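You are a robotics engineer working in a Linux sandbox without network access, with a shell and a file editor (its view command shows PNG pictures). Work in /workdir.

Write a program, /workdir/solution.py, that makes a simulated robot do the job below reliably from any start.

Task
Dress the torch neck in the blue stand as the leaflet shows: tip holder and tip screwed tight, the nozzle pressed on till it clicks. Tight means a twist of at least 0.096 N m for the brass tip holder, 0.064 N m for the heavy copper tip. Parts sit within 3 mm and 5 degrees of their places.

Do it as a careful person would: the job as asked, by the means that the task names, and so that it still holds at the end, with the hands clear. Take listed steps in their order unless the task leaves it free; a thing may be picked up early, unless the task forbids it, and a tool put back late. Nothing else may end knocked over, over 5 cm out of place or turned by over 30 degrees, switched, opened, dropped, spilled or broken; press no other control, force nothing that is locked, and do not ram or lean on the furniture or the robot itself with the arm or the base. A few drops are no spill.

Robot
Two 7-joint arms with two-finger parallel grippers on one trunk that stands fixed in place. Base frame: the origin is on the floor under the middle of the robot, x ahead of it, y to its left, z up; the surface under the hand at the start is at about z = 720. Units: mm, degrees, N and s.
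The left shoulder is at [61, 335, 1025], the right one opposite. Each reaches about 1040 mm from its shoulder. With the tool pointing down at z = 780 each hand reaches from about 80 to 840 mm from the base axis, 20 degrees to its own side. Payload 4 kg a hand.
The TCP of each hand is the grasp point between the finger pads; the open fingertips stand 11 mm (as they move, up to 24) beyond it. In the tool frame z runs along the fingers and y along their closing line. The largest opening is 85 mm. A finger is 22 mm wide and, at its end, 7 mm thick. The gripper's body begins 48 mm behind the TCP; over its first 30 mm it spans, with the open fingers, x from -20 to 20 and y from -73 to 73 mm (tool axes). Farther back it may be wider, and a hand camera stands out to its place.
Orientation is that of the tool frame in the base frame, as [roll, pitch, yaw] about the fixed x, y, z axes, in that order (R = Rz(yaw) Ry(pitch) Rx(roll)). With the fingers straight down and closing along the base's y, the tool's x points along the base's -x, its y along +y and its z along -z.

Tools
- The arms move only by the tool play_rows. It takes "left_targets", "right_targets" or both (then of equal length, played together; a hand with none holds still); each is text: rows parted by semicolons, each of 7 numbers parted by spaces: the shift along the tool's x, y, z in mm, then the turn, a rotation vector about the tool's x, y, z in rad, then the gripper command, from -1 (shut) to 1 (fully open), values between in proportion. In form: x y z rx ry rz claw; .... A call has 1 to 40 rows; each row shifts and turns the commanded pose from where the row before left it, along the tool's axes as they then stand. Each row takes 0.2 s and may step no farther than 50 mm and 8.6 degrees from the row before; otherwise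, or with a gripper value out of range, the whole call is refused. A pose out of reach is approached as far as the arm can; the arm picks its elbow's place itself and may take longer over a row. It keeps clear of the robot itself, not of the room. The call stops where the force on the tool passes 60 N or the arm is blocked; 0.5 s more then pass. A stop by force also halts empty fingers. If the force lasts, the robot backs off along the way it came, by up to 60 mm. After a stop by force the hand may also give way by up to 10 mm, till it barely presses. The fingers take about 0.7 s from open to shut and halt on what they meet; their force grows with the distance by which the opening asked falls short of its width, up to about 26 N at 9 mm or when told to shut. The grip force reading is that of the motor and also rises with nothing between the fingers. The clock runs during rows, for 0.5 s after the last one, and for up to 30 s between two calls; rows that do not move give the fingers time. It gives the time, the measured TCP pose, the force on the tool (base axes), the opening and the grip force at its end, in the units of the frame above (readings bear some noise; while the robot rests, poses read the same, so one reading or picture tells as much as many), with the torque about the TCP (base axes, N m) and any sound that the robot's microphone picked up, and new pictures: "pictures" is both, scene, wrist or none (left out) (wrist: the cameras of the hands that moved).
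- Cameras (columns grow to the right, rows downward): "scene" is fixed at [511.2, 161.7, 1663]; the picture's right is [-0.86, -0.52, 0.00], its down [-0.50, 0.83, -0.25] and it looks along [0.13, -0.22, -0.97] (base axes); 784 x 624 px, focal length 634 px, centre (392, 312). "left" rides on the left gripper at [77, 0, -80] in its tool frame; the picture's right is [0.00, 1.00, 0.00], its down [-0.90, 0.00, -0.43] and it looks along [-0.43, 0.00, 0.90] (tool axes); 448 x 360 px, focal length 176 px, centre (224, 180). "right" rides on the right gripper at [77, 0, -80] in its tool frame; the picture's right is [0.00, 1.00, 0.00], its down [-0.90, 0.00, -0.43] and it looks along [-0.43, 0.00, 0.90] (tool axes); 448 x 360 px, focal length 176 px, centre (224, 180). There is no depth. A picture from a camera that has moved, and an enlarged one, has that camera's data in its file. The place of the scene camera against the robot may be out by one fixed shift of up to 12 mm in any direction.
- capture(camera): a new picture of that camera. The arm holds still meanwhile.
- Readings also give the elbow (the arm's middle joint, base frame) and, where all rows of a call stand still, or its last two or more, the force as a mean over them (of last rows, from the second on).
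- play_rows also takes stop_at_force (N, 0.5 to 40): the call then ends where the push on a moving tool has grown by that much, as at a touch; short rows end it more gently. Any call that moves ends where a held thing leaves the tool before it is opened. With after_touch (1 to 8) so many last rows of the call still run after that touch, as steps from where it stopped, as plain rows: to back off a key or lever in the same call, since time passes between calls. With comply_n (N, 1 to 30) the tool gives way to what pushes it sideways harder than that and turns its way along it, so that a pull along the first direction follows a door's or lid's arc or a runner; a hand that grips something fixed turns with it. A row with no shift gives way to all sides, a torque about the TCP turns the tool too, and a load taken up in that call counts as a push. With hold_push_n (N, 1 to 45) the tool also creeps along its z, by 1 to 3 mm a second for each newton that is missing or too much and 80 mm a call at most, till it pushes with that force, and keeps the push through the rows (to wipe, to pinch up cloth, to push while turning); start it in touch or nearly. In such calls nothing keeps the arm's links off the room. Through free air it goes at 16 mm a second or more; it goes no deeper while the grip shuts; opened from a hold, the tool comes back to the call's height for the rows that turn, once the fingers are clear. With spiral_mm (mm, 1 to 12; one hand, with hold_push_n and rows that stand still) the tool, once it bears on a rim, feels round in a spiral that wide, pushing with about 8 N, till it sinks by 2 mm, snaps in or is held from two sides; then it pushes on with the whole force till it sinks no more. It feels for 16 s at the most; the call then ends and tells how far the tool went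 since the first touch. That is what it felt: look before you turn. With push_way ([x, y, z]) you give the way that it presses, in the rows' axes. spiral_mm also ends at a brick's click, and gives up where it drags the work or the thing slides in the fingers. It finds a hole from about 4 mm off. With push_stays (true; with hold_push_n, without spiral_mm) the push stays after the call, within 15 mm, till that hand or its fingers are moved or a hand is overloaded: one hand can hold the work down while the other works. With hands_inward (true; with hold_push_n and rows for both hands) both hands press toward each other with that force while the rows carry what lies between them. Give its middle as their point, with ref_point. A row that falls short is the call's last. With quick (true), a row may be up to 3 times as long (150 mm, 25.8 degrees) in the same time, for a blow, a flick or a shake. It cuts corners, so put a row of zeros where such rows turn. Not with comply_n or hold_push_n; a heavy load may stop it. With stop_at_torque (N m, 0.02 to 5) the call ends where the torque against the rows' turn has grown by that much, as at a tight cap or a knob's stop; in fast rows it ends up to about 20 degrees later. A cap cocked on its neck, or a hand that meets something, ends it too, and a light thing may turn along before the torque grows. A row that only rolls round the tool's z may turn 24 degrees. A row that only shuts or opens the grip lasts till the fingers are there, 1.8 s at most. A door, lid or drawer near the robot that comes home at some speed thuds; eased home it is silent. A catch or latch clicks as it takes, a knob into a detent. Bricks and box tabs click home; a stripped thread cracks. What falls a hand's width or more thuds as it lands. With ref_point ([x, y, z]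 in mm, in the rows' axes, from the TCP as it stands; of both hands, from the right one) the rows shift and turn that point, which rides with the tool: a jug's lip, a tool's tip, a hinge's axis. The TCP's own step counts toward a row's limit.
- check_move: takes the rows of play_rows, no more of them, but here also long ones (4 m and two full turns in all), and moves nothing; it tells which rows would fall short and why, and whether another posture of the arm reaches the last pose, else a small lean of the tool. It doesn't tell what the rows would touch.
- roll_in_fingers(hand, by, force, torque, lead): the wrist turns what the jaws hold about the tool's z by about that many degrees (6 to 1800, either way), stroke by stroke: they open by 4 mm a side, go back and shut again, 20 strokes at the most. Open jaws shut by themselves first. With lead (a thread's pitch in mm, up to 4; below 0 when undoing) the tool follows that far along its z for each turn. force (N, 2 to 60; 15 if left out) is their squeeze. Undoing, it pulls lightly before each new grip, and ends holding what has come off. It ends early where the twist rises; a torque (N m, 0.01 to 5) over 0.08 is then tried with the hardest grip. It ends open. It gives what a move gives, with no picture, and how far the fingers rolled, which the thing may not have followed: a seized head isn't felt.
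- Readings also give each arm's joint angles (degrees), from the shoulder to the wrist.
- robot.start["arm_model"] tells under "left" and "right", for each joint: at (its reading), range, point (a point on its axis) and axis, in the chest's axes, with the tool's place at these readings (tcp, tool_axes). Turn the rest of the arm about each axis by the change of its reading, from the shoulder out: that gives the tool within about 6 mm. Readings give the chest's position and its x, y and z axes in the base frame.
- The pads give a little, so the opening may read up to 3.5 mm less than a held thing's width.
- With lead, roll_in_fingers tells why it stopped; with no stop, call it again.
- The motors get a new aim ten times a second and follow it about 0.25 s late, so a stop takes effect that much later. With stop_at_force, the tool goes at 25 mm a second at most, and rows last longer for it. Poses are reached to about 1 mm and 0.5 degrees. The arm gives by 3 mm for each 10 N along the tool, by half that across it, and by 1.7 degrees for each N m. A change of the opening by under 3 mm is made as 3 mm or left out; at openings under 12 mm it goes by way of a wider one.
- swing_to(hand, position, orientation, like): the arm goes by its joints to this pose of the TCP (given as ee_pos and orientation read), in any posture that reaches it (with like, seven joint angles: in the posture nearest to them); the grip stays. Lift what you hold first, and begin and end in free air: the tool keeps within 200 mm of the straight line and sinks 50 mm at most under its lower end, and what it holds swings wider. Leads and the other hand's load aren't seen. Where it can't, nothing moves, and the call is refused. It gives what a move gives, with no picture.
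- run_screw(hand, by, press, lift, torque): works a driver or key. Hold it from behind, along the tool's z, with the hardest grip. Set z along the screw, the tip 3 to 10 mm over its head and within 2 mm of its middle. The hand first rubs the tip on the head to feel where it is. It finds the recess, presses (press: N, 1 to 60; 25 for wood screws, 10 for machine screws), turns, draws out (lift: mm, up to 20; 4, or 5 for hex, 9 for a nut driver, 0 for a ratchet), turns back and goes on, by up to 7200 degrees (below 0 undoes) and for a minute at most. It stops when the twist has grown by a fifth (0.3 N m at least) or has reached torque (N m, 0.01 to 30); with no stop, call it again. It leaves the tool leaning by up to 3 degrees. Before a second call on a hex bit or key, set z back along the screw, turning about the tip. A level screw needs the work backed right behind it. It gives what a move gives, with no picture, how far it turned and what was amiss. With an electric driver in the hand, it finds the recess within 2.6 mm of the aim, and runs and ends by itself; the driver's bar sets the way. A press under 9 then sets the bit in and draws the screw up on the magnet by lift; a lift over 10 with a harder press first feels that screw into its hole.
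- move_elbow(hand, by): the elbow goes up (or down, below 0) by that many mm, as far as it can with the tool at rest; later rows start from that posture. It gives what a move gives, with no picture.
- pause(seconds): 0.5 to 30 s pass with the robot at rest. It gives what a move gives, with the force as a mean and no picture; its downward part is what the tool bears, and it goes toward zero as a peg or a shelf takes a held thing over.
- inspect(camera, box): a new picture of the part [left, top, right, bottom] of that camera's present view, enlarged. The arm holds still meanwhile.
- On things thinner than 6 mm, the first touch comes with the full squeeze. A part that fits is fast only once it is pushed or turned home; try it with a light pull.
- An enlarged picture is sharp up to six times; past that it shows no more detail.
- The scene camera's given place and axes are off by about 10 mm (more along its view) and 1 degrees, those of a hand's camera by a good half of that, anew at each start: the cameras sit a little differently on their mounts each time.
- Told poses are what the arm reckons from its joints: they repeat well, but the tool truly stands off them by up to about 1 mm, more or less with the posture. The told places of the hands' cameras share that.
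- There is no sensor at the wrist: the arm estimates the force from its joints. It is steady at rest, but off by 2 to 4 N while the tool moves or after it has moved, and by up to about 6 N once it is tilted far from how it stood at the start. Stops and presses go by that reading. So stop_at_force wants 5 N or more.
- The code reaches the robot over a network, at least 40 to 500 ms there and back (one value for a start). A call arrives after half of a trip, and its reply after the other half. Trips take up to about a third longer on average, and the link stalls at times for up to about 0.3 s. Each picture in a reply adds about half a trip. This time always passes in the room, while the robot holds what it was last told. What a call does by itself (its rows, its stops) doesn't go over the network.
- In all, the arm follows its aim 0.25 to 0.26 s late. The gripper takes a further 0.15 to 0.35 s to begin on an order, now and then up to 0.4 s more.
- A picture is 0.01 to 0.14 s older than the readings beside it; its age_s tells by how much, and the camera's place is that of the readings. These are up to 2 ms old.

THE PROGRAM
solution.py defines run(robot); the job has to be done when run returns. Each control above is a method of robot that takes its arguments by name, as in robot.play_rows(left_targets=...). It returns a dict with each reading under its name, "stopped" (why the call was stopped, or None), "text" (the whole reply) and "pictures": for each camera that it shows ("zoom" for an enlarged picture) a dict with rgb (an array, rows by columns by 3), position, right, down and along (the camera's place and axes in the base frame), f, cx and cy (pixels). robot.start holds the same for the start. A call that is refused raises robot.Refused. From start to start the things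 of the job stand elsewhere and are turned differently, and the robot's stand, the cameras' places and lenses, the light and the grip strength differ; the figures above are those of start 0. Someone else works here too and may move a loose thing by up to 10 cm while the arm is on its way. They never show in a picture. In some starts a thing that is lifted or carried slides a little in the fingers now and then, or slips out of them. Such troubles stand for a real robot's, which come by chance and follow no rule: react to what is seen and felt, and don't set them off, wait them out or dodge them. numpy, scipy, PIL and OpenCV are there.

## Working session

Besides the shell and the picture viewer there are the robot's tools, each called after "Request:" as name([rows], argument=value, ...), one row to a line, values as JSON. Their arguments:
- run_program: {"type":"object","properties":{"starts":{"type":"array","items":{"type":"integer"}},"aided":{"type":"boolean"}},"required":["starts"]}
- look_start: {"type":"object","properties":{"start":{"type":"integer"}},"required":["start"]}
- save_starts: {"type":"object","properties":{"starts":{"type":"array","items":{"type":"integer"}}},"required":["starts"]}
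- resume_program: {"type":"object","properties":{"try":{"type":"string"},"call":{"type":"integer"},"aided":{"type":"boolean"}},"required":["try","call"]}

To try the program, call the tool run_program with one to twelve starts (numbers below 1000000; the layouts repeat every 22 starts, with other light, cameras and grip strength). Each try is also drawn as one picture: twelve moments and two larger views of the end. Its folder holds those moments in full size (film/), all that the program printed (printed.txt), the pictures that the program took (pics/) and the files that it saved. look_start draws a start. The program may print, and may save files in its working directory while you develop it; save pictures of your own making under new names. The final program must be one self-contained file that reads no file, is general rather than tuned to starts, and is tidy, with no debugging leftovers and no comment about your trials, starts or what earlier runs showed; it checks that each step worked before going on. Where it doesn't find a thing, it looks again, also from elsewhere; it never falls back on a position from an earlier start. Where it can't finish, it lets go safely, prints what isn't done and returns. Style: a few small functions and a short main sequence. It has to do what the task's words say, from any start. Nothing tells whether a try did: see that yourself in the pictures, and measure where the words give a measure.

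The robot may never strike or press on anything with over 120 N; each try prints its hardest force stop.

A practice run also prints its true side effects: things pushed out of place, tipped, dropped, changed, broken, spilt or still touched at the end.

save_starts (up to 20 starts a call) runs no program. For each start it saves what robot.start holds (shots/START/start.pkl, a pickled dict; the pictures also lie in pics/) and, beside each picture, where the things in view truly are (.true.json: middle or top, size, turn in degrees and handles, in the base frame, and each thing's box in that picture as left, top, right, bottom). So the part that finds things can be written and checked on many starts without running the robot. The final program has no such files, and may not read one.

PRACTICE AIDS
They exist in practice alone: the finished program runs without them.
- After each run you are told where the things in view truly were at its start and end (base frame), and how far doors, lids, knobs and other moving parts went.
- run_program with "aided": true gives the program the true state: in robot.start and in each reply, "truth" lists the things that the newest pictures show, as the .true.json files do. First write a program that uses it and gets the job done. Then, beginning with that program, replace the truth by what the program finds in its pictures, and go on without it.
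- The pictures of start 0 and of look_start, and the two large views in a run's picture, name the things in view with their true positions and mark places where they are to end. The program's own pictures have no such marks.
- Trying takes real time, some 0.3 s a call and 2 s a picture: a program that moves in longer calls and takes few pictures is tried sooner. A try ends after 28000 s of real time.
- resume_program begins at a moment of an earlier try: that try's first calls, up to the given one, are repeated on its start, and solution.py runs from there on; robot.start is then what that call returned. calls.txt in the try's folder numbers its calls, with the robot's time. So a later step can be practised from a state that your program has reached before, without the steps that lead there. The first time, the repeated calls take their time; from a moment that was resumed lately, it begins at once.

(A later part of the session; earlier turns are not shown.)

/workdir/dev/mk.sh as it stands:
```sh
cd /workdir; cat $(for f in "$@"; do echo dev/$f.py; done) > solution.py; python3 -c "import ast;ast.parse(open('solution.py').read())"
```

```bash
cd /workdir; cut -c1-230 runs/025_start3/log.txt | head -60; grep -n -A8 -E "missed|held up|slipped" runs/025_start6/log.txt | head -0; echo; cut -c1-200 runs/025_start6/log.txt | grep -v -E "candid|calib" | head -70
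```

```text
[33 29s cpu4] neck candidate 0.72 [630.45  43.98 809.8 ]
[74 108s cpu5] calibrated right [632.3   39.51 797.02] 0.86 [ 0.31 -2.53  6.5 ] 11
[114 183s cpu6] calibrated left [633.21  39.48 797.3 ] 0.82 [-6.6  -4.5  -1.52] 11
[114 183s cpu9] candidates insulator [(0.86, 523.0, 323.0), (0.56, 856.0, -477.0), (0.43, 880.0, -329.0), (0.42, 869.0, -352.0), (0.38, 888.0, -397.0)]
[140 210s cpu11] identify insulator [522.99 322.85 730.  ] [521.68 323.95 725.56] [-0. -0.  1.] {'insulator': 0.86}
[140 210s cpu18] grasp (np.float64(0.8), np.True_, 0, 0)
[149 229s cpu18] hover insulator 0.98 [ 0.02 -0.38 -0.35]
[154 239s cpu18] down insulator [ 0.21 -0.6  -0.2 ] [-0.5 -1.3 -0.9] 26.5
[157 242s cpu18] gripped insulator 0.94 20.3 20.1 [ 0.23 -0.67 19.88]
[166 254s cpu18] neck left [633.43  39.43 797.41] 0.91
[168 256s cpu18] in hand insulator 0.94 0.66 [ 0.89  0.21 -0.19] [ 0.73  0.22 -0.  ] 0.24
[172 268s cpu18] lowered insulator 0 0 True 0.1 [0.02 0.36] [-0.4 -0.8  1.1] 
[181 278s cpu19] sits insulator [0.07 0.25 0.71] 0.73 0.7
[181 278s cpu19] DONE ([632.0, 40.0, 804.0], 0)
[181 278s cpu28] candidates spring [(0.85, 586.0, -71.0), (0.82, 736.0, 202.0), (0.8, 589.0, -71.0), (0.76, 640.0, -168.0), (0.76, 521.0, 325.0)]
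[209 314s cpu33] identify spring [586.27 -70.95 730.  ] [587.68 -71.3  731.47] [ 0.05 -0.24  0.97] {'spring': 0.48, 'diffuser': 0.73}
[237 346s cpu37] identify spring [735.52 202.25 730.  ] [736.45 202.17 724.13] [-0. -0.  1.] {'spring': 0.85, 'diffuser': 0.59}
[237 346s cpu43] grasp (np.float64(1.24), np.True_, 0, 0)
[247 373s cpu43] hover spring 0.85 [-0.12 -0.15 -0.03]
[252 382s cpu43] down spring [-0.47 -0.02  1.32] [-0.9 -1.4  0.5] 25.4
[255 385s cpu43] gripped spring 0.89 19.9 19.1 [-5.98  0.46 21.57]
[264 402s cpu43] neck left [633.4   39.84 797.39] 0.77
[266 404s cpu44] in hand spring 0.96 0.55 [ 0.89  0.12 -0.26] [0.58 0.13 0.09] 0.41
[272 415s cpu44] lowered spring 0 0 True 12.21 [-0.48 -0.27] [0.7 1.  0.9] 
[281 425s cpu44] sits spring [-0.15 -0.7  12.2 ] 0.45 0.64
[281 425s cpu44] DONE ([632.0, 39.0, 815.0], 0)
[281 425s cpu46] candidates holder [(0.72, 627.0, 286.0), (0.33, 880.0, 387.0), (0.32, 874.0, 516.0), (0.18, 644.0, 274.0), (0.26, 874.0, 406.0)]
[308 453s cpu51] identify holder [626.87 285.83 730.  ] [627.65 283.48 739.42] [ 0.94 -0.33 -0.11] {'holder': 0.9}
[308 453s cpu56] grasp (np.float64(1.29), np.True_, 6, 90)
[317 472s cpu56] hover holder 0.92 [-0.62 -0.18 -0.37]
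[322 482s cpu56] down holder [0.44 0.51 1.43] [-1.  -0.6  1.5] 18.7
[325 485s cpu56] gripped holder 0.91 12.9 12.4 [-14.51   0.86  21.52]
[326 486s cpu56] trouble ([627.0, 283.0, 770.0], 96) fit_part:1184 set_on:1041 aim_at_neck:1028 side_views:1018 swing:269
[330 501s cpu57] laid [576. 184. 720.] -0.83
[360 531s cpu60] identify holder [576. 184. 728.] [575.91 184.85 727.58] [ 0.94 -0.33 -0.11] {'holder': 0.85}
[360 531s cpu65] grasp (np.float64(1.03), np.True_, 6, 90)
[369 549s cpu65] hover holder 0.91 [-0.16 -0.2  -0.23]
[374 559s cpu65] down holder [ 0.35  0.43 -0.34] [ 0.2 -2.2  0.2] 17.9
[377 562s cpu65] gripped holder 0.88 12.9 12.4 [-12.92   0.54  19.66]
[378 564s cpu65] trouble ([575.0, 184.0, 759.0], 96) fit_part:1184 set_on:1041 aim_at_neck:1028 side_views:1018 swing:269
[382 578s cpu65] laid [576. 184. 720.] -0.22
[412 607s cpu69] identify holder [576. 184. 728.] [577.22 184.13 727.6 ] [ 0.94 -0.33 -0.1 ] {'holder': 0.77}
[412 607s cpu74] grasp (np.float64(1.76), np.True_, 18, 78)
[422 626s cpu74] hover holder 0.91 [-0.36 -0.23 -0.55]
[425 634s cpu74] down holder [ 1.16 -0.73  1.24] [0.  0.6 1.2] 17.9
[428 637s cpu74] gripped holder 0.89 12.9 12.4 [-14.68  -0.33  25.07]
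[429 639s cpu74] trouble ([576.0, 183.0, 759.0], 96) fit_part:1184 set_on:1041 aim_at_neck:1028 side_views:1018 swing:269
[433 652s cpu74] laid [576. 184. 720.] -0.73
[463 684s cpu79] identify holder [576. 184. 728.] [577.02 182.71 727.76] [ 0.93 -0.34 -0.11] {'holder': 0.87}
[463 684s cpu84] grasp (np.float64(3.26), np.False_, 6, 90)
[475 718s cpu84] hover holder 0.92 [-0.53  0.41  0.42]
[480 727s cpu84] down holder [-0.16 -0.96  1.27] [-0.5 -1.   0.6] 17.9
[483 730s cpu84] gripped holder 0.92 12.9 12.4 [14.61  1.2  21.55]
[488 752s cpu85] STOPPED swing_to stopped (left hand): the arm was blocked (upper arm on something outside); the commanded pose is now the measured one
[488 752s cpu85] trouble ([603.0, 126.0, 930.0], 157) fit_part:1182 lay_down:988 swing:280 hop:250
[494 774s cpu85] laid [576. 184. 720.] 0.02
[524 809s cpu89] identify holder [576. 184. 728.] [576.71 182.76 727.18] [ 0.93 -0.35 -0.11] {'holder': 0.81}
[524 809s cpu94] grasp (np.float64(3.69), False, 6, 90)
[534 831s cpu94] hover holder 0.96 [ 0.12 -0.25  0.6 ]
[536 838s cpu94] down holder [ 0.19  0.06 -0.46] [ 0.8  1.  -0.9] 35.9

[139 205s cpu12] identify insulator [712.84 254.82 730.  ] [712.91 254.93 727.11] [ 0. -0.  1.] {'insulator': 0.91}
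[139 205s cpu18] grasp (np.float64(0.8), np.True_, 0, 0)
[149 230s cpu18] hover insulator 0.93 [-0.49  0.02 -0.05]
[151 237s cpu18] down insulator [ 0.06 -0.25 -0.87] [ 0.5 -0.4  0. ] 26.5
[154 240s cpu18] gripped insulator 0.85 20.3 20.1 [ 0.17  0.43 19.27]
[163 256s cpu18] neck left [639.42  61.58 798.63] 0.93
[165 257s cpu18] in hand insulator 0.92 0.65 [-0.96 -0.29  0.2 ] [-0.73 -0.26 -0.12] 1.19
[171 268s cpu19] lowered insulator 0 0 True 10.24 [ 0.08 -0.23] [ 2.2 -2.2  1.9] 
[180 278s cpu19] sits insulator [ 0.08 -0.29  0.58] 1.28 0.66
[180 278s cpu19] DONE ([639.0, 60.0, 804.0], 180)
[208 315s cpu33] identify spring [684.18 -48.46 730.  ] [681.77 -37.44 741.53] [ 0.03 -0.09  1.  ] {'spring': 0.52, 'diffuser': 0.77}
[235 339s cpu37] identify spring [ 671.04 -177.87  730.  ] [ 669.68 -178.    744.21] [ 0.01 -1.    0.04] {'spring': 0.42, 'diffuser': 0.35}
[235 339s cpu49] grasp (np.float64(4.61), False, 6, 90)
[244 365s cpu49] hover spring 0.47 [ 0.28 -0.4  -0.03]
[249 375s cpu49] down spring [0.42 0.74 4.82] [ 1.9 -2.7  2.4] 16.4
[249 375s cpu49] trouble ([626.0, 241.0, 725.0], 0) fit_part:1180 pick_up:944
[279 402s cpu53] identify spring [ 669.68 -178.    744.21] [ 669.91 -176.73  738.69] [-0.02 -1.   -0.07] {'spring': 0.32, 'diffuser': 0.3}
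[336 454s cpu67] identify spring [684.18 -48.85 730.  ] [681.59 -37.22 742.04] [ 0.08 -0.23  0.97] {'spring': 0.5, 'diffuser': 0.75}
[363 479s cpu71] identify spring [ 671.04 -174.78  730.  ] [ 669.58 -175.6   743.12] [ 0.01 -1.    0.05] {'spring': 0.4, 'diffuser': 0.36}
[391 507s cpu75] identify spring [626.87 242.49 730.  ] [625.5  242.28 725.26] [-0.01  0.    1.  ] {'spring': 0.83, 'diffuser': 0.56}
[391 507s cpu83] grasp (np.float64(1.49), np.True_, 1, 0)
[400 529s cpu83] hover spring 0.88 [0.05 0.34 1.08]
[405 538s cpu83] down spring [-0.18 -0.24 -0.21] [0.8 0.2 1.1] 25.0
[408 541s cpu83] gripped spring 0.89 19.5 19.1 [-7.77 -0.07 21.08]
[416 552s cpu83] neck left [639.19  61.41 798.38] 0.87
[418 553s cpu83] in hand spring 0.97 0.05 [-0.59 -0.03  0.76] [-0.03 -0.01  0.08] 0.31
[424 564s cpu83] lowered spring 0 0 True 13.09 [ 0.36 -0.76] [1.8 0.4 0.3] 
[433 574s cpu84] sits spring [ 0.11 -0.33 12.44] 0.57 0.7
[433 574s cpu84] DONE ([639.0, 60.0, 815.0], 0)
[461 603s cpu90] identify holder [513.43 301.   730.  ] [511.39 300.23 729.07] [-0.16  0.98 -0.11] {'holder': 0.86}
[461 603s cpu94] grasp (np.float64(1.2), np.True_, 6, 90)
[470 623s cpu94] hover holder 0.84 [-0.33  0.96  0.71]
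[475 632s cpu94] down holder [-0.01 -0.24 -1.01] [-0.5 -1.6  0.6] 18.3
[478 635s cpu94] gripped holder 0.87 12.9 12.4 [-14.35  -0.16  19.08]
[479 636s cpu94] trouble ([511.0, 300.0, 759.0], 96) fit_part:1184 set_on:1041 aim_at_neck:1028 side_views:1018 swing:269
[483 652s cpu95] laid [584. 178. 720.] 1.79
[513 684s cpu99] identify holder [584. 178. 728.] [584.66 175.56 729.31] [-0.16  0.98 -0.12] {'holder': 0.89}
[513 684s cpu105] grasp (np.float64(1.23), np.True_, 7, 90)
[523 708s cpu105] hover holder 0.85 [-0.39  1.05  0.53]
[527 716s cpu105] down holder [ 0.12  0.59 -0.64] [0.2 0.2 0. ] 18.7
[530 719s cpu105] gripped holder 0.88 12.9 12.4 [-15.12  -0.26  19.66]
[531 721s cpu105] trouble ([585.0, 174.0, 759.0], 96) fit_part:1184 set_on:1041 aim_at_neck:1028 side_views:1018 swing:269
[535 734s cpu105] laid [584. 178. 720.] 1.63
[565 766s cpu110] identify holder [584. 178. 728.] [584.61 176.99 729.  ] [-0.16  0.98 -0.11] {'holder': 0.88}
[565 766s cpu115] grasp (np.float64(2.09), np.True_, 36, 60)
[575 787s cpu115] hover holder 0.91 [-0.77  0.98  0.28]
[579 795s cpu115] down holder [-0.87  0.14  0.99] [0.4 1.  1.1] 18.7
[582 798s cpu115] gripped holder 0.66 0.0 12.4 [-5.49  0.75 28.47]
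[583 800s cpu115] trouble ([633.0, 182.0, 728.0], 96) fit_part:1180 pick_up:952
[612 829s cpu120] identify holder [584.61 176.99 729.  ] [597.87 170.14 746.22] [-0.85 -0.32 -0.41] {'holder': 0.15}
[669 872s cpu127] identify holder [634.03 184.27 730.  ] [632.99 182.79 729.36] [-0.88 -0.47 -0.11] {'holder': 0.84}
[669 872s cpu133] grasp (np.float64(0.98), np.True_, 6, 90)
[679 898s cpu133] hover holder 0.88 [-0.68 -0.23  0.39]
[682 906s cpu133] down holder [ 0.16 -0.17 -0.58] [ 0.9 -0.4  1.5] 17.9
[685 909s cpu133] gripped holder 0.87 12.9 12.4 [-12.52   0.24  19.8 ]
[686 911s cpu133] trouble ([633.0, 181.0, 759.0], 96) fit_part:1184 set_on:1041 aim_at_neck:1028 side_views:1018 swing:269
[690 924s cpu134] laid [586. 246. 720.] 1.22
[720 956s cpu137] identify holder [586. 246. 728.] [585.88 246.04 729.17] [-0.87 -0.48 -0.11] {'holder': 0.83}
[720 956s cpu142] grasp (np.float64(0.98), np.True_, 6, 90)
[730 979s cpu142] hover holder 0.9 [-0.1  -0.18 -0.46]
[732 986s cpu142] down holder [ 0.1   0.32 -0.66] [ 0.5 -0.7 -1. ] 18.7
[735 989s cpu142] gripped holder 0.9 12.9 12.4 [-12.26  -0.15  19.56]
[736 991s cpu142] STOPPED play_rows stopped in row 6 (left hand): the held thing left the tool; the commanded pose is now the measured one
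[736 991s cpu142] trouble ([579.0, 244.0, 728.0], 96) fit_part:1180 pick_up:955 move:221 follow:212 read:147
[766 1023s cpu146] identify holder [585.88 246.04 729.17] [578.9  245.66 728.76] [-0.94 -0.33 -0.11] {'holder': 0.86}
[766 1023s cpu150] grasp (np.float64(1.19), np.True_, 6, 90)
[776 1047s cpu150] hover holder 0.91 [-0.32 -0.19  0.29]
[781 1056s cpu150] down holder [-1.08  0.09 -0.68] [1.3 0.9 0.2] 17.9
[784 1059s cpu150] gripped holder 0.9 12.9 12.4 [-15.29  -0.41  19.88]
[785 1060s cpu150] trouble ([578.0, 245.0, 758.0], 96) fit_part:1184 set_on:1041 aim_at_neck:1028 side_views:1018 swing:269
```

```bash
cd /workdir; ls dev runs | head -100; cat dev/b.sh; wc -l dev/*.py; cat dev/a_base.py dev/b_arm.py
```

```text
dev:
a_base.py
b.sh
b_arm.py
c_fit.py
d_parts.py
dbg.py
dbg2.py
e_obst.py
f_plan.py
g_find.py
h_do.py
last.sh
mk.sh
mont.py
mounts0.pkl
mounts1.pkl
mounts10.pkl
mounts11.pkl
mounts2.pkl
mounts3.pkl
mounts4.pkl
mounts5.pkl
mounts6.pkl
mounts7.pkl
mounts8.pkl
mounts9.pkl
off.py
ov.py
poses.pkl
t1.py
t2.py
t3.py
t4.py
t5.py
x0.py

runs:
002_start0
003_start0
004_start0
005_start0
006_start0
006_start11
006_start8
008_start0
009_start0
010_start0
011_start0
012_start0
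013_start0
014_start0
015_start0
016_start0
017_start0
018_start0
019_start0
020_start0
021_start1
021_start8
022_start0
022_start10
022_start11
022_start2
022_start3
022_start4
022_start5
022_start6
022_start7
022_start9
023_start0
024_start0
025_start3
025_start6
sh /workdir/dev/mk.sh a_base b_arm c_fit d_parts e_obst f_plan g_find h_do dbg2 "$@"
  110 dev/a_base.py
  219 dev/b_arm.py
  213 dev/c_fit.py
   80 dev/d_parts.py
   20 dev/dbg.py
   32 dev/dbg2.py
   34 dev/e_obst.py
  101 dev/f_plan.py
  156 dev/g_find.py
  300 dev/h_do.py
   12 dev/mont.py
   18 dev/off.py
   15 dev/ov.py
   43 dev/t1.py
   28 dev/t2.py
   41 dev/t3.py
   34 dev/t4.py
   47 dev/t5.py
   21 dev/x0.py
 1524 total
from collections import namedtuple
from functools import cache

import cv2
import numpy as np
from scipy.spatial import cKDTree
from scipy.spatial.transform import Rotation

X, Y, Z = np.eye(3)
TABLE = 720.0
CLEAR = 895.0                           # above this height a hand passes over everything on the table
ARM, HAND = 735.0, 309.5                # shoulder to wrist, stretched; wrist to TCP
FINGERTIP = 24.0                        # beyond the TCP, at the openings used here
CAMERA = np.array([[0, -0.9025, -0.4307, 77], [1, 0, 0, 0], [0, -0.4307, 0.9025, -80], [0, 0, 0, 1]])


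class Trouble(Exception):
    """A step did not work out."""


class Lost(Exception):
    """Something is nowhere to be found."""


# ---------------------------------------------------------------- geometry

def unit(v):
    return v / np.linalg.norm(v, axis=-1, keepdims=True)


def turn(vector):
    return Rotation.from_rotvec(vector).as_matrix()


def rotvec(matrix):
    return Rotation.from_matrix(matrix).as_rotvec()


def euler(T):
    """Roll, pitch and yaw in degrees; also where the x axis stands upright."""
    yaw = np.arctan2(T[1, 0], T[0, 0])
    R = turn(-yaw * Z) @ T[:3, :3]
    return np.degrees([np.arctan2(-R[1, 2], R[1, 1]), np.arctan2(-R[2, 0], R[0, 0]), yaw]).tolist()


def heading(degrees):
    return np.array([np.cos(np.radians(degrees)), np.sin(np.radians(degrees)), 0.0])


def angle(a, b):
    return np.degrees(np.arccos(np.clip(unit(a) @ unit(b), -1, 1)))


def pose(axes, origin):
    T = np.eye(4)
    T[:3, :3], T[:3, 3] = axes, origin
    return T


def spin(axis, degrees):
    return pose(turn(axis * np.radians(degrees)), 0)


def frame(origin, z, x):
    """The pose with this z axis whose x axis is nearest to x."""
    z = unit(z)
    y = unit(np.cross(z, x))
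    return pose(np.column_stack([np.cross(y, z), y, z]), origin)


def shifted(T, shift):
    return pose(T[:3, :3], T[:3, 3] + shift)


def along(T, shift):
    """The pose shifted along its own axes."""
    return shifted(T, T[:3, :3] @ shift)


def apply(T, points):
    return points @ T[:3, :3].T + T[:3, 3]


def line(start, end, step):
    """Poses that lead straight from one pose to another."""
    shift, about = end[:3, 3] - start[:3, 3], rotvec(end[:3, :3] @ start[:3, :3].T)
    count = int(max(np.linalg.norm(shift) / step, np.degrees(np.linalg.norm(about)) / 8)) + 1
    return [pose(turn(about * t) @ start[:3, :3], start[:3, 3] + shift * t) for t in np.arange(1, count + 1) / count]


def block(x, y, z, spacing):
    """Points that fill a box."""
    ranges = [np.linspace(a, b, int((b - a) / spacing) + 2) for a, b in (x, y, z)]
    return np.stack(np.meshgrid(*ranges), -1).reshape(-1, 3)


@cache
def fingers(opening):
    """Points that fill the two fingers, in the tool frame."""
    inner = opening / 2
    one = np.vstack([block((-9, 9), (inner, inner + 7.5), (FINGERTIP - 2, FINGERTIP), 4),
                     block((-11, 11), (inner, inner + 7.5), (0, FINGERTIP - 3), 5),
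                     block((-10, 10), (inner + 8, inner + 14), (-12, FINGERTIP - 7), 7),
                     block((-14, 14), (inner, inner + 27), (-40, -14), 10)])
    return np.vstack([one, one * [1, -1, 1]])


BODY = np.vstack([block((-20, 20), (-68, 68), (-85, -42), 15), block((-50, 40), (-40, 40), (-120, -78), 20),
                  block((60, 92), (-16, 16), (-105, -72), 16), block((-46, 70), (-48, 48), (-160, -115), 25),
                  block((-46, 46), (-46, 46), (-HAND, -160), 40)])


# ---------------------------------------------------------------- arms

class Arm:
    """One arm: its readings, its kinematics, its moves and its camera."""

    def __init__(self, robot, name):
        self.robot, self.name = robot, name
        self.side = 1 if name == "left" else -1
        model = robot.start["arm_model"][name]
        chest = np.array(robot.start["chest position"])
        self.zero = np.radians(model["at"])
        self.limits = np.radians(model["range"])
        self.pivots = np.array(model["point"]) + chest
        self.axes = unit(np.array(model["axis"]))
        tool = np.array(model["tool_axes"])
        self.tool = frame(np.array(model["tcp"]) + chest, tool[2], tool[0])
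        self.lens = robot.start["pictures"][name]
        self.mount = np.eye(4)          # the camera's true pose in its told one
        self.white = np.zeros(2)        # the chroma that the camera gives the grey table
        self.load = None                # points of the held part, in the tool frame
        self.other, self.parked = None, True
        self.read(robot.start)
        self.aim, self.opening = self.pose, 85.0

    def read(self, reply):
        get = lambda key: np.array(reply[f"{self.name}_{key}"], float)
        axes = Rotation.from_euler("xyz", get("orientation"), degrees=True).as_matrix()
        self.pose = pose(axes, get("ee_pos"))
        self.joints = np.radians(get("joint angles"))
        self.force, self.width = get("force"), float(get("width"))
        if reply.get("stopped"):
            self.aim = self.pose
        if self.load is not None and (self.width < 6 or "left the tool" in (reply["stopped"] or "")):
            self.load = None
            raise Trouble("the part slipped out of the fingers")
        return reply

    def forward(self, joints):
        """The tool pose, its Jacobian and the elbow."""
        turns = turn(self.axes * (joints - self.zero)[:, None])
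        T, pivots, axes = np.eye(4), [], []
        for R, pivot, axis in zip(turns, self.pivots, self.axes):
            pivots.append(apply(T, pivot))
            axes.append(T[:3, :3] @ axis)
            T = T @ pose(R, pivot - R @ pivot)
        T = T @ self.tool
        return T, np.vstack([np.cross(axes, T[:3, 3] - pivots).T / 300, np.transpose(axes)]), pivots[3]

    def descend(self, target, joints, easing=0):
        """Joint angles for a pose, found from the given ones and clear of the joints' ends, or None."""
        rest, weight = joints.copy(), np.array([1, 1, 2, 0, 0.2, 0.2, 0])
        low, high = (self.limits + np.radians([10, -10])).T
        low[3] = np.radians(18)
        for step in range(easing + 25):
            T, J, _ = self.forward(joints)
            miss = np.r_[(target[:3, 3] - T[:3, 3]) / 300, rotvec(target[:3, :3] @ T[:3, :3].T)]
            if step > easing and np.linalg.norm(miss) < 0.002:
                return joints
            inverse = J.T @ np.linalg.inv(J @ J.T + 0.0005 * np.eye(6))
            change = inverse @ miss + (np.eye(7) - inverse @ J) @ (weight * (rest - joints)) * 0.3 * (step < easing)
            joints = joints + change / max(1, np.abs(change).max() / 0.4)
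            if step < easing:
                joints[6] = (joints[6] + np.pi) % (2 * np.pi) - np.pi
            joints = np.clip(joints, low, high)
        return None

    def outward(self, point):
        """The level direction from the shoulder to a point."""
        return unit((point - self.pivots[1]) * [1, 1, 0])

    def spare_reach(self, target):
        return ARM - np.linalg.norm(apply(target, -HAND * Z) - self.pivots[1])

    def solve(self, target):
        """A posture for a pose with the elbow up and not out to the side, or None."""
        if self.spare_reach(target) < 0:
            return None
        for swivel, wrist in ((0, 70), (-35, 70), (35, 70), (0, -50)):
            joints = np.radians([-15, 50, swivel, 70, 20, wrist, 0])
            T = self.forward(joints)[0]
            joints[6] = np.arctan2(target[:3, 0] @ T[:3, 1], target[:3, 0] @ T[:3, 0]) * self.side
            joints = self.descend(target, joints, easing=15)
            if joints is not None and joints[1] > 0:
                elbow = self.forward(joints)[2]
                if elbow[2] > 1000 and (elbow[0] > 330 or abs(elbow[1]) < 430):
                    return joints
        return None

    def reaches(self, *targets):
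        return all(self.spare_reach(T) > 15 and self.solve(T) is not None for T in targets)

    def follow(self, poses, **options):
        """Plays one row for each pose; gives the last reply."""
        claw = np.clip(self.opening / 42.5 - 1, -1, 1)
        for first in range(0, len(poses), 40):
            part = poses[first:first + 40]
            steps = [np.linalg.inv(a) @ b for a, b in zip([self.aim] + part, part)]
            text = "; ".join(" ".join(f"{v:.5f}" for v in [*T[:3, 3], *rotvec(T[:3, :3]), claw]) for T in steps)
            self.aim = part[-1]
            reply = self.read(self.robot.play_rows(**{f"{self.name}_targets": text}, pictures="none", **options))
            if reply["stopped"]:
                return reply
            if np.linalg.norm(self.pose[:3, 3] - self.aim[:3, 3]) > 25:
                self.aim = self.pose
                raise Trouble(f"the {self.name} arm fell short")
        return reply

    def move(self, target, step=30.0):
        if np.abs(target - self.aim).max() > 0.001 and self.follow(line(self.aim, target, step))["stopped"]:
            raise Trouble(f"the {self.name} arm met something")

    def feel(self, target, force, step=4.0):
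        """Moves until a touch; tells whether there was one."""
        return bool(self.follow(line(self.aim, target, step), stop_at_force=force)["stopped"])

    def settle(self, target):
        """Moves, then takes up what the joints' friction left over."""
        self.move(target)
        for _ in range(3):
            miss = target[:3, 3] - self.pose[:3, 3]
            if 0.4 < np.linalg.norm(miss) < 3:
                self.move(shifted(self.aim, 0.8 * miss))

    def grip(self, opening):
        if opening:
            self.load = None
        self.opening = opening
        self.follow([self.aim] * 2)

    def hop(self, joints, target=None):
        """One short swing to a posture."""
        target = self.forward(joints)[0] if target is None else target
        self.aim = self.pose
        self.read(self.robot.swing_to(hand=self.name, position=target[:3, 3].tolist(),
                                      orientation=euler(target), like=np.degrees(joints).tolist()))
        if np.linalg.norm(self.pose[:3, 3] - target[:3, 3]) > 10:
            self.aim = self.pose
            raise Trouble(f"the {self.name} arm was held up")
        self.aim = target

    def cleared(self, T):
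        """The pose, lifted clear of everything on the table and drawn back into reach."""
        points = np.vstack([fingers(max(self.opening, self.width)), BODY] + [self.load] * (self.load is not None))
        return self.drawn_in(shifted(T, Z * max(0, CLEAR - apply(T, points)[:, 2].min())))

    def drawn_in(self, T):
        for _ in range(60):
            if self.spare_reach(T) < 15:
                T = shifted(T, -4 * self.outward(apply(T, -HAND * Z)))
        return T

    def swing(self, target):
        """Rises, and goes over everything on the table to above the target."""
        start, end = self.cleared(self.aim), self.cleared(target)
        last = self.solve(end)
        if last is None:
            raise Trouble(f"the {self.name} arm can't reach {target[:3, 3].round()}")
        if not self.other.parked:
            self.other.park()
        self.parked = False
        self.move(start)
        first = self.joints
        count = int(np.abs((last - first) * [1, 1, 1, 1, 0.7, 1, 0.35]).max() / 0.6) + 1
        for t in np.arange(1, count) / count:
            guess = first + (last - first) * t
            T = self.cleared(pose(self.forward(guess)[0][:3, :3], (start + (end - start) * t)[:3, 3]))
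            joints = self.descend(T, guess)
            self.hop(guess if joints is None else joints, T)
        self.hop(last, end)

    def unfold(self):
        """From any posture into the one that the other moves start from."""
        if self.joints[1] < 0:
            self.read(self.robot.move_elbow(hand=self.name, by=200))
            for shoulder in (self.joints[0], 0):
                self.hop(np.r_[shoulder, 0, shoulder, np.radians([90, 0, 90]), self.joints[6]])
        self.park()

    def park(self):
        self.swing(frame(np.array([480, 400 * self.side, 1000]), -Z, X))
        self.parked = True

    def leaning(self, places, local, lean=15):
        """Tool poses, all turned alike and leaning outward, that bring a point of the tool to each of the places."""
        upright = frame(0, -Z, self.outward(np.mean(places, axis=0)))
        for lean in range(lean, 70, 5):
            T = upright @ spin(Y, lean)
            poses = [shifted(T, place - apply(T, local)) for place in places]
            if min(map(self.spare_reach, poses)) > 35:
                break
        return poses

    def zoom(self, box):
        return self.robot.inspect(camera=self.name, box=[float(v) for v in box])["pictures"]["zoom"]

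    def look(self, target, half):
        """An enlarged picture that shows about half mm to each side of the target."""
        self.read(self.robot.pause(seconds=0.5))
        local = apply(np.linalg.inv(self.pose @ CAMERA @ self.mount), target)
        size, f = np.array(self.lens["rgb"].shape[1::-1]), self.lens["f"]
        reach = size * np.clip(half * f / local[2] / size[1], 1 / 12, 1 / 2)
        middle = np.clip(local[:2] / local[2] * f + [self.lens["cx"], self.lens["cy"]], reach, size - reach)
        return View(self.zoom([*middle - reach, *middle + reach]), self)

    def panorama(self):
        """All that the camera sees beyond the fingers, put together from enlarged pictures."""
        self.read(self.robot.pause(seconds=0.5))
        tile = np.tile(self.lens["rgb"].shape[1::-1], 2) / 4
        tiles = [[self.zoom(tile * [c, r, c + 1, r + 1]) for c in range(4)] for r in range(3)]
        rows = [joined([tile["rgb"] for tile in row]).swapaxes(0, 1) for row in tiles]
        view = View({**tiles[0][0], "rgb": joined(rows).swapaxes(0, 1)}, self)
        chroma = view.chroma()[::8, ::8].reshape(-1, 2)
        grey = np.median(chroma, axis=0)
        for _ in range(3):
            grey = np.median(chroma[(np.abs(chroma - grey) < 0.15).all(1)], axis=0)
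        self.white = self.white + grey * (not self.white.any())
        return view
```

```bash
cd /workdir; cat dev/c_fit.py dev/d_parts.py dev/e_obst.py
```

```text
# ---------------------------------------------------------------- shapes and pictures

class Shape:
    """A turned part: its outline and bore as (height, radius), the circles that show as edges, a hexagon at its foot."""

    def __init__(self, outline, rims, bore=((0, 0),), hexagon=0.0):
        self.outline, self.bore = np.array(outline, float), np.array(bore, float)
        self.rims, self.hexagon = rims, hexagon
        self.low, self.high = self.outline[[0, -1], 0]
        self.middle = Z * (self.low + self.high) / 2

    def contains(self, points, margin=0.0):
        x, y, z = np.moveaxis(points, -1, 0)
        radius = np.hypot(x, y)
        if self.hexagon:
            flats = radius * np.cos((np.arctan2(y, x) + np.pi / 6) % (np.pi / 3) - np.pi / 6)
            radius = np.where(z < self.hexagon, flats, radius)
        return ((z > self.low - margin) & (z < self.high + margin) & (radius < np.interp(z, *self.outline.T) + margin)
                & (radius >= np.interp(z, *self.bore.T) - margin))

    def surface(self):
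        """Points all over the part's outside."""
        heights = np.linspace(self.low, self.high, int((self.high - self.low) / 2) + 2)
        return np.array([heading(a) * np.interp(z, *self.outline.T) + Z * z for z in heights for a in range(0, 360, 20)])

    def edges(self, eye, spacing):
        """Points on the edges that an eye (in the part's frame) can see, and their directions."""
        points, tangents = [], []

        def straight(a, b):
            count = max(int(np.linalg.norm(b - a) / spacing), 1)
            points.append(a + (b - a) * ((np.arange(count) + 0.5) / count)[:, None])
            tangents.append(np.tile(unit(b - a), (count, 1)))

        for z, r in self.rims:
            t = np.linspace(0, 2 * np.pi, int(2 * np.pi * r / spacing), endpoint=False)
            points.append(np.column_stack([r * np.cos(t), r * np.sin(t), np.full_like(t, z)]))
            tangents.append(np.column_stack([-np.sin(t), np.cos(t), 0 * t]))
        for (z0, r0), (z1, r1) in zip(self.outline, self.outline[1:]):
            if z1 - z0 < 1.5 or (self.hexagon and z1 <= self.hexagon):
                continue
            ratio = (r0 + (r1 - r0) / (z1 - z0) * (eye[2] - z0)) / max(np.hypot(*eye[:2]), 1e-6)
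            for sign in (-1, 1) if abs(ratio) < 1 else ():
                out = heading(np.degrees(np.arctan2(eye[1], eye[0]) + sign * np.arccos(ratio)))
                straight(out * r0 + Z * z0, out * r1 + Z * z1)
        for k in range(6 if self.hexagon else 0):
            a, b = (heading(60 * k + d) * self.outline[0, 1] / np.cos(np.pi / 6) for d in (30, 90))
            for start, end in ((a, b), (a + Z * self.hexagon, b + Z * self.hexagon), (a, a + Z * self.hexagon)):
                straight(start, end)
        points, tangents = np.vstack(points), np.vstack(tangents)
        rays = unit(eye - points)
        seen = ~self.contains(points[:, None] + rays[:, None] * 0.5 * 1.2 ** np.arange(28)[:, None], -0.12).any(1)
        seen &= np.abs((rays * tangents).sum(1)) < 0.95
        return points[seen], tangents[seen]


class View:
    """A picture with its camera; the camera's pose follows the arm's present idea of its mount."""

    def __init__(self, picture, arm):
        self.arm, self.rgb = arm, np.ascontiguousarray(picture["rgb"], np.float32)
        self.told = frame(np.array(picture["position"], float), np.array(picture["along"]), np.array(picture["right"]))
        self.f, self.centre = picture["f"], np.array([picture["cx"], picture["cy"]]) - 0.5
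        self.size = np.array(self.rgb.shape[1::-1])
        self.image = cv2.GaussianBlur(np.log(self.rgb + 25), (0, 0), 0.9)
        self.slopes = cv2.Sobel(self.image, -1, 1, 0) / 8, cv2.Sobel(self.image, -1, 0, 1) / 8
        self.grain = float(np.median(np.linalg.norm(np.dstack(self.slopes), axis=2))) + 0.002
        self.maps = {}

    @property
    def camera(self):
        return self.told @ self.arm.mount

    def project(self, points):
        local = apply(np.linalg.inv(self.camera), points)
        return local[..., :2] / local[..., 2:] * self.f + self.centre

    def rays(self, pixels):
        local = np.concatenate([(pixels - self.centre) / self.f, np.ones(pixels.shape[:-1] + (1,))], -1)
        return unit(local @ self.camera[:3, :3].T)

    def scale(self, point):
        """Pixels to the millimetre at a point."""
        return self.f / ((point - self.camera[:3, 3]) @ self.camera[:3, 2])

    def sharpness(self, slopes, nx, ny):
        """How clearly these slopes show an edge with this normal, from 0 to 1."""
        over = ((slopes[0] * nx + slopes[1] * ny) ** 2).sum(-1)
        along = ((slopes[1] * nx - slopes[0] * ny) ** 2).sum(-1)
        clean = np.sqrt(np.maximum(over - 3 * along, 0))
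        return clean / (clean + 5 * self.grain)

    def strength(self, pixels, normals):
        """The same at these pixels (points by samples), for each point's normal."""
        return self.sharpness([sample(s, pixels) for s in self.slopes], normals[:, None, :1], normals[:, None, 1:])

    def outline(self, shape, T, spacing=0.8):
        """The part's edges in this picture: points, their directions, pixels and normals."""
        points, tangents = shape.edges(apply(np.linalg.inv(T), self.camera[:3, 3]), spacing)
        points, tangents = apply(T, points), tangents @ T[:3, :3].T
        pixels = self.project(points)
        normals = unit(self.project(points + 0.1 * tangents) - pixels)[:, ::-1] * [1, -1]
        return points, tangents, pixels, normals

    def chroma(self):
        """Red against green and green against blue, as they differ from the table's grey."""
        chroma = -np.diff(self.image, axis=2)
        return chroma - self.arm.white

    def shows(self, colour):
        """Where the picture has a colour, given as bounds of its chroma."""
        chroma = self.chroma()
        return ((chroma > colour[0]) & (chroma < colour[1])).all(2).astype(np.float32)

    def directions(self, colour):
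        """At half size and a little spread: the edges in eight directions that border on a colour."""
        if colour not in self.maps:
            near = cv2.dilate(self.shows(colour), np.ones((5, 5)))
            maps = [self.sharpness(self.slopes, *heading(22.5 * k)[:2].astype(np.float32)) * near for k in range(8)]
            maps = [cv2.dilate(m, np.ones((3, 3)))[::2, ::2] for m in maps]
            self.maps[colour] = [np.pad(np.maximum(m, 0.7 * cv2.dilate(m, np.ones((3, 3)))), BORDER) for m in maps]
        return self.maps[colour]

    def match(self, shape, colour, T, shifts):
        """How well the part's edges lie on the picture's, for each shift of its pose."""
        _, _, pixels, normals = self.outline(shape, T, 2.5)
        middle = apply(T, shape.middle)
        offsets = np.clip(np.round((pixels - self.project(middle)) / 2).astype(int), -BORDER, BORDER)
        cells = np.round(np.clip(self.project(middle + shifts), 0, self.size - 2) / 2).astype(int) + BORDER
        low, high, maps = cells.min(0), cells.max(0) + 1, self.directions(colour)
        kinds = np.round(np.arctan2(normals[:, 1], normals[:, 0]) * 8 / np.pi).astype(int) % 8
        sides = (offsets * np.array([heading(22.5 * k)[:2] for k in kinds])).sum(1) > 0
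        halves = [sum(maps[k][low[1] + y:high[1] + y, low[0] + x:high[0] + x] for (x, y), k in zip(offsets[side], kinds[side]))
                  for side in (sides, ~sides)]
        return 2 * np.sqrt(halves[0] * halves[1])[tuple((cells - low).T[::-1])] / len(kinds)


BORDER = 100


def joined(tiles):
    """Pictures side by side, each as bright as its neighbour where they meet."""
    whole = np.float32(tiles[0])
    for tile in tiles[1:]:
        whole = np.hstack([whole, tile * np.median((whole[:, -1] + 1) / (tile[:, 0] + 1.0))])
    return whole * np.mean(tiles) / whole.mean()


def sample(image, pixels):
    pixels = np.ascontiguousarray(pixels, np.float32)
    return cv2.remap(image, pixels, None, cv2.INTER_LINEAR, borderMode=cv2.BORDER_CONSTANT)


def best_shift(view, shape, T, reach):
    """The shift in pixels, by up to reach mm, that lays the part's edges best on the picture's."""
    _, _, pixels, normals = view.outline(shape, T, 2.0)
    scale = view.scale(T[:3, 3])
    steps = np.arange(-reach * scale, reach * scale + 1, max(1.5, reach * scale / 35))
    shifts = np.stack(np.meshgrid(steps, steps), -1).reshape(-1, 2)
    return shifts[view.strength(pixels[:, None] + shifts, normals).mean(0).argmax()]


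def edge_planes(view, shape, T, reach, shift):
    """The part's edge points; for each the plane (camera axes) in which the picture shows that edge, and a weight."""
    points, tangents, pixels, normals = view.outline(shape, T)
    pixels, rows = pixels + shift, np.arange(len(points))
    steps = np.linspace(-1, 1, 25) * max(reach * view.scale(T[:3, 3]), 2.0)
    strength = view.strength(pixels[:, None] + normals[:, None] * steps[:, None], normals)
    peaks = (strength[:, 1:-1] >= strength[:, :-2]) & (strength[:, 1:-1] > strength[:, 2:])
    best = (strength[:, 1:-1] * peaks * (1 - 0.7 * np.linspace(-1, 1, 25)[1:-1] ** 2)).argmax(1) + 1
    before, top, after = (strength[rows, best + k] for k in (-1, 0, 1))
    offset = steps[best] + np.clip((after - before) / (4 * top - 2 * (before + after) + 1e-9), -1, 1) * np.diff(steps)[0]
    planes = unit(np.cross(view.rays(pixels + normals * offset[:, None]), tangents)) @ view.camera[:3, :3]
    inside = ((pixels > 1) & (pixels < view.size - 2)).all(1)
    return apply(np.linalg.inv(T), points[inside]), planes[inside], (top * peaks[rows, best - 1])[inside]


def fit(views, shape, T, search=0.0, slack=(30, 30, 30), tilt=(1, 1, 1), axes=np.eye(3), mount=None,
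        reaches=(2.5, 1.5, 1.0, 0.7, 0.5, 0.35, 0.3)):
    """Moves the pose T until the part's edges lie on the pictures' edges; gives the pose and the share of edges met.

    slack (mm) and tilt (rad) tell how far T is likely to be off along and about the axes. With mount, that arm's
    camera mount is found too.
    """
    first, own = T, np.outer(T[:3, 2], T[:3, 2])
    prior = np.diag(0.25 / np.r_[np.ones(6), 7, 7, 7, 0.012, 0.012, 0.012] ** 2)
    prior[:3, :3] = axes / np.square(slack) @ axes.T / 4
    prior[3:6, 3:6] = (np.eye(3) - own) @ (axes / np.square(tilt) @ axes.T / 4) @ (np.eye(3) - own) + own
    shifts = [best_shift(view, shape, T, search) if search else 0.0 for view in views]
    for reach in reaches:
        matches = [edge_planes(view, shape, T, reach, shift) for view, shift in zip(views, shifts)]
        for spread in (5.0 if search else reach, reach, reach / 2):
            rows, misses = [], []
            for view, (points, planes, _) in zip(views, matches):
                points, camera = apply(T, points), view.camera
                local, normals = apply(np.linalg.inv(camera), points), planes @ camera[:3, :3].T
                rows.append(np.hstack([normals, np.cross(points - T[:3, 3], normals),
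                                       -np.hstack([planes, np.cross(local, planes)]) * (view.arm is mount)]))
                misses.append((planes * local).sum(1))
            J, miss, weight = np.vstack(rows), np.concatenate(misses), np.concatenate([m[2] for m in matches])
            trust = weight / (1 + (miss / spread) ** 2) ** 2
            known = mount.mount if mount else np.eye(4)
            off = np.r_[(T - first)[:3, 3], rotvec(T[:3, :3] @ first[:3, :3].T), known[:3, 3], rotvec(known[:3, :3])]
            hessian = J.T @ (J * trust[:, None]) + prior
            hessian[3:6, 3:6] += np.outer(T[:3, 2], T[:3, 2]) * (0 if shape.hexagon else 1e6)
            change = -np.linalg.solve(hessian, J.T @ (trust * miss) + prior @ off)
            T = pose(turn(change[3:6]) @ T[:3, :3], T[:3, 3] + change[:3])
            if mount:
                mount.mount = known @ pose(turn(change[9:]), change[6:9])
        search, shifts = 0.0, [0.0] * len(views)
    return T, float(np.sum(np.minimum(weight / 0.45, 1) * (np.abs(miss) < 0.3)) / max(len(miss), 1))


def ring(radius, height, bore, chamfer):
    inside = [(0, bore + chamfer), (chamfer, bore), (height - chamfer, bore), (height, bore + chamfer)]
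    outside = [(0, radius), (height, radius)]
    return Shape(outside, outside + inside, inside)


def resting(tilts, step, around=360):
    """Orientations with the axis at these tilts from upright, for headings a step apart."""
    return [spin(Z, h) @ spin(X, t) for t in tilts for h in range(0, around, step if t % 180 else 360)]


STUD = Shape([(-6, 13.5), (0, 13.5), (0.01, 7), (22, 7), (23.4, 4.95), (29, 4.95), (31.6, 4)],
             [(0, 13.5), (0, 7), (29, 4.95), (31.6, 4)])
SHAPES = {
    "insulator": ring(10.05, 11.8, 7.2, 1.1),
    "spring": ring(9.55, 9.8, 7.3, 0.9),
    "holder": Shape([(0, 8.5), (12, 8.5), (12.01, 6.2), (30, 6.2)],
                    [(0, 4.6), (12.01, 6.2), (20, 6.2), (30, 6.1), (29.5, 3.9)], [(0, 4.6), (29.4, 3.9), (30, 4.9)], 12),
    "diffuser": ring(9.6, 16, 6.7, 0.5),
    "tip": Shape([(0, 2.6), (3, 3.6), (8, 3.6), (8.01, 5.85), (30, 5.85), (38, 3.2)], [(0, 2.6), (8.01, 5.85), (38, 3.2)]),
    "nozzle": Shape([(0, 13.45), (55, 13.45), (83.7, 10.2)], [(0, 13.45), (0, 9.8), (12.6, 13.45), (83.7, 10.2), (83.7, 7.7)],
                    [(0, 9.8), (55, 9.8), (83.7, 7.7)]),
}
RINGS = resting([0, 25], 60) + resting([50], 20) + resting([90], 15, 180)
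POSES = {"insulator": RINGS, "spring": RINGS, "diffuser": RINGS,
         "holder": resting([0, 65, 96, 118], 10), "tip": resting([72, 90, 108], 8), "nozzle": resting([0, 90], 5) + resting([79, 101], 12)}
ANY = ((-9, -9), (9, 9))


def matches(views, shape, colour, poses, places):
    """For each orientation the best of the places, with its score; the best first."""
    middle, found = places.mean(0), []
    for T in poses:
        T = shifted(T, middle - apply(T, shape.middle))
        scores = np.mean([view.match(shape, colour, T, places - middle) for view in views], axis=0)
        found.append((scores.max(), shifted(T, places[scores.argmax()] - middle)))
    return sorted(found, key=lambda item: -item[0])


def best_fit(views, shape, guesses):
    """The best fit from these poses, and then from small changes to it."""
    best = max((fit(views, shape, T) for T in guesses), key=lambda found: found[1])
    middle = apply(best[0], shape.middle)
    for change in [spin(axis, by) for axis in (X, Y) for by in (-7, 7)] + [spin(Z, by) for by in (-20, 20)]:
        for rise in (-2, 2):
            T = best[0] @ change
            best = max(best, fit(views, shape, shifted(T, middle + rise * Z - apply(T, shape.middle))), key=lambda found: found[1])
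    return best


GREY = (-0.1, -0.1), (0.1, 0.1)
COLOURS = {"insulator": ((0.35, -0.1), (1, 0.17)), "holder": ((0.03, 0.4), (0.34, 0.8)), "tip": ((0.3, 0.2), (0.7, 0.55)),
           "spring": GREY, "diffuser": GREY, "nozzle": GREY}


def candidates(view, shape, colour, poses, height, likely):
    """The places at a height, among the likely ones, where a panorama shows something like this shape, with scores."""
    found, square = [], block((-40, 40), (-40, 40), (0, 0), 1.2)[::2]
    for x in range(520, 960, 80):
        for y in view.camera[1, 3] + np.arange(-320, 321, 80):
            places = square + [x, y, height]
            places = places[likely(places)]
            if len(places):
                found += matches([view], shape, colour, poses, places)
    distinct = []
    for score, T in sorted(found, key=lambda item: -item[0])[:3000]:
        place = apply(T, shape.middle)
        if all(np.linalg.norm(place - other) > 20 for _, other in distinct):
            distinct.append((score, place))
    return distinct[:6]


def piled(stack, shape, height):
    """The shape of the stack with one more part on it."""
    outline = shape.outline + [height, 0]
    levels = np.unique(np.r_[stack.outline[:, 0], outline[:, 0], outline[[0, -1], 0] + [-0.01, 0.01], stack.high + 0.01])
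    radii = np.maximum(*(np.interp(levels, *one.T, left=0, right=0) for one in (stack.outline, outline)))
    return Shape(np.column_stack([levels, radii])[radii > 0], stack.rims + [(z + height, r) for z, r in shape.rims])


def edge_points(view, others):
    """The points in space at which this view's edges also show in the other views."""
    slopes = np.dstack(view.slopes)
    size, fine = (slopes ** 2).sum(2), (slopes * (slopes - cv2.GaussianBlur(slopes, (0, 0), 2.5))).sum(2)
    pixels, eye = np.argwhere((fine > 0.42 * size) & (fine > 3 * view.grain ** 2))[:20000, ::-1], view.camera[:3, 3]
    heights, rays = np.arange(TABLE - 3, 870, 1.5), view.rays(pixels)[:, None]
    points = eye + rays * ((heights - eye[2]) / rays[..., 2])[..., None]
    own = np.dstack([sample(s, pixels[:, None]) for s in view.slopes])
    likeness = []
    for other in others:
        seen = np.dstack([sample(s, other.project(points)) for s in other.slopes])
        likeness.append(np.maximum(2 * (own * seen).sum(2) / (own ** 2 + seen ** 2).sum(2), 0))
    score = np.average(np.sort(likeness, axis=0), axis=0, weights=np.minimum(np.arange(len(others)) + 1, 2)) - 0.001 * (heights - TABLE)
    return points[np.arange(len(points)), score.argmax(1)][score.max(1) > 0.75]


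def relief(views):
    """Points on the edges of all that stands on the table in these views."""
    points = np.vstack([edge_points(view, [other for other in views if other is not view]) for view in views])
    squeezed = points * [1, 1, 0.6]
    return points[(cKDTree(squeezed).query_ball_point(squeezed, 2.5, return_length=True) >= 18) & (points[:, 2] > TABLE + 4)]


def obstacles(points, shape, T):
    """The space under these points, less the part itself, as a tree to measure distances in."""
    local = apply(np.linalg.inv(T), points)
    beside = np.hypot(local[:, 0], local[:, 1]) > np.interp(local[:, 2], *shape.outline.T) + 3.5
    points = points[beside | (local[:, 2] < shape.low - 3) | (local[:, 2] > shape.high + 3)]
    points = points[points[:, 2] > apply(T, shape.surface())[:, 2].min() + 6.5]
    cells = np.unique(np.round(points / 2) * 2, axis=0) - 3 * Z
    filled = np.vstack([cells[cells[:, 2] - depth >= TABLE] - depth * Z for depth in range(0, 200, 2)] + [0 * Z])
    return cKDTree(np.unique(filled, axis=0))
```

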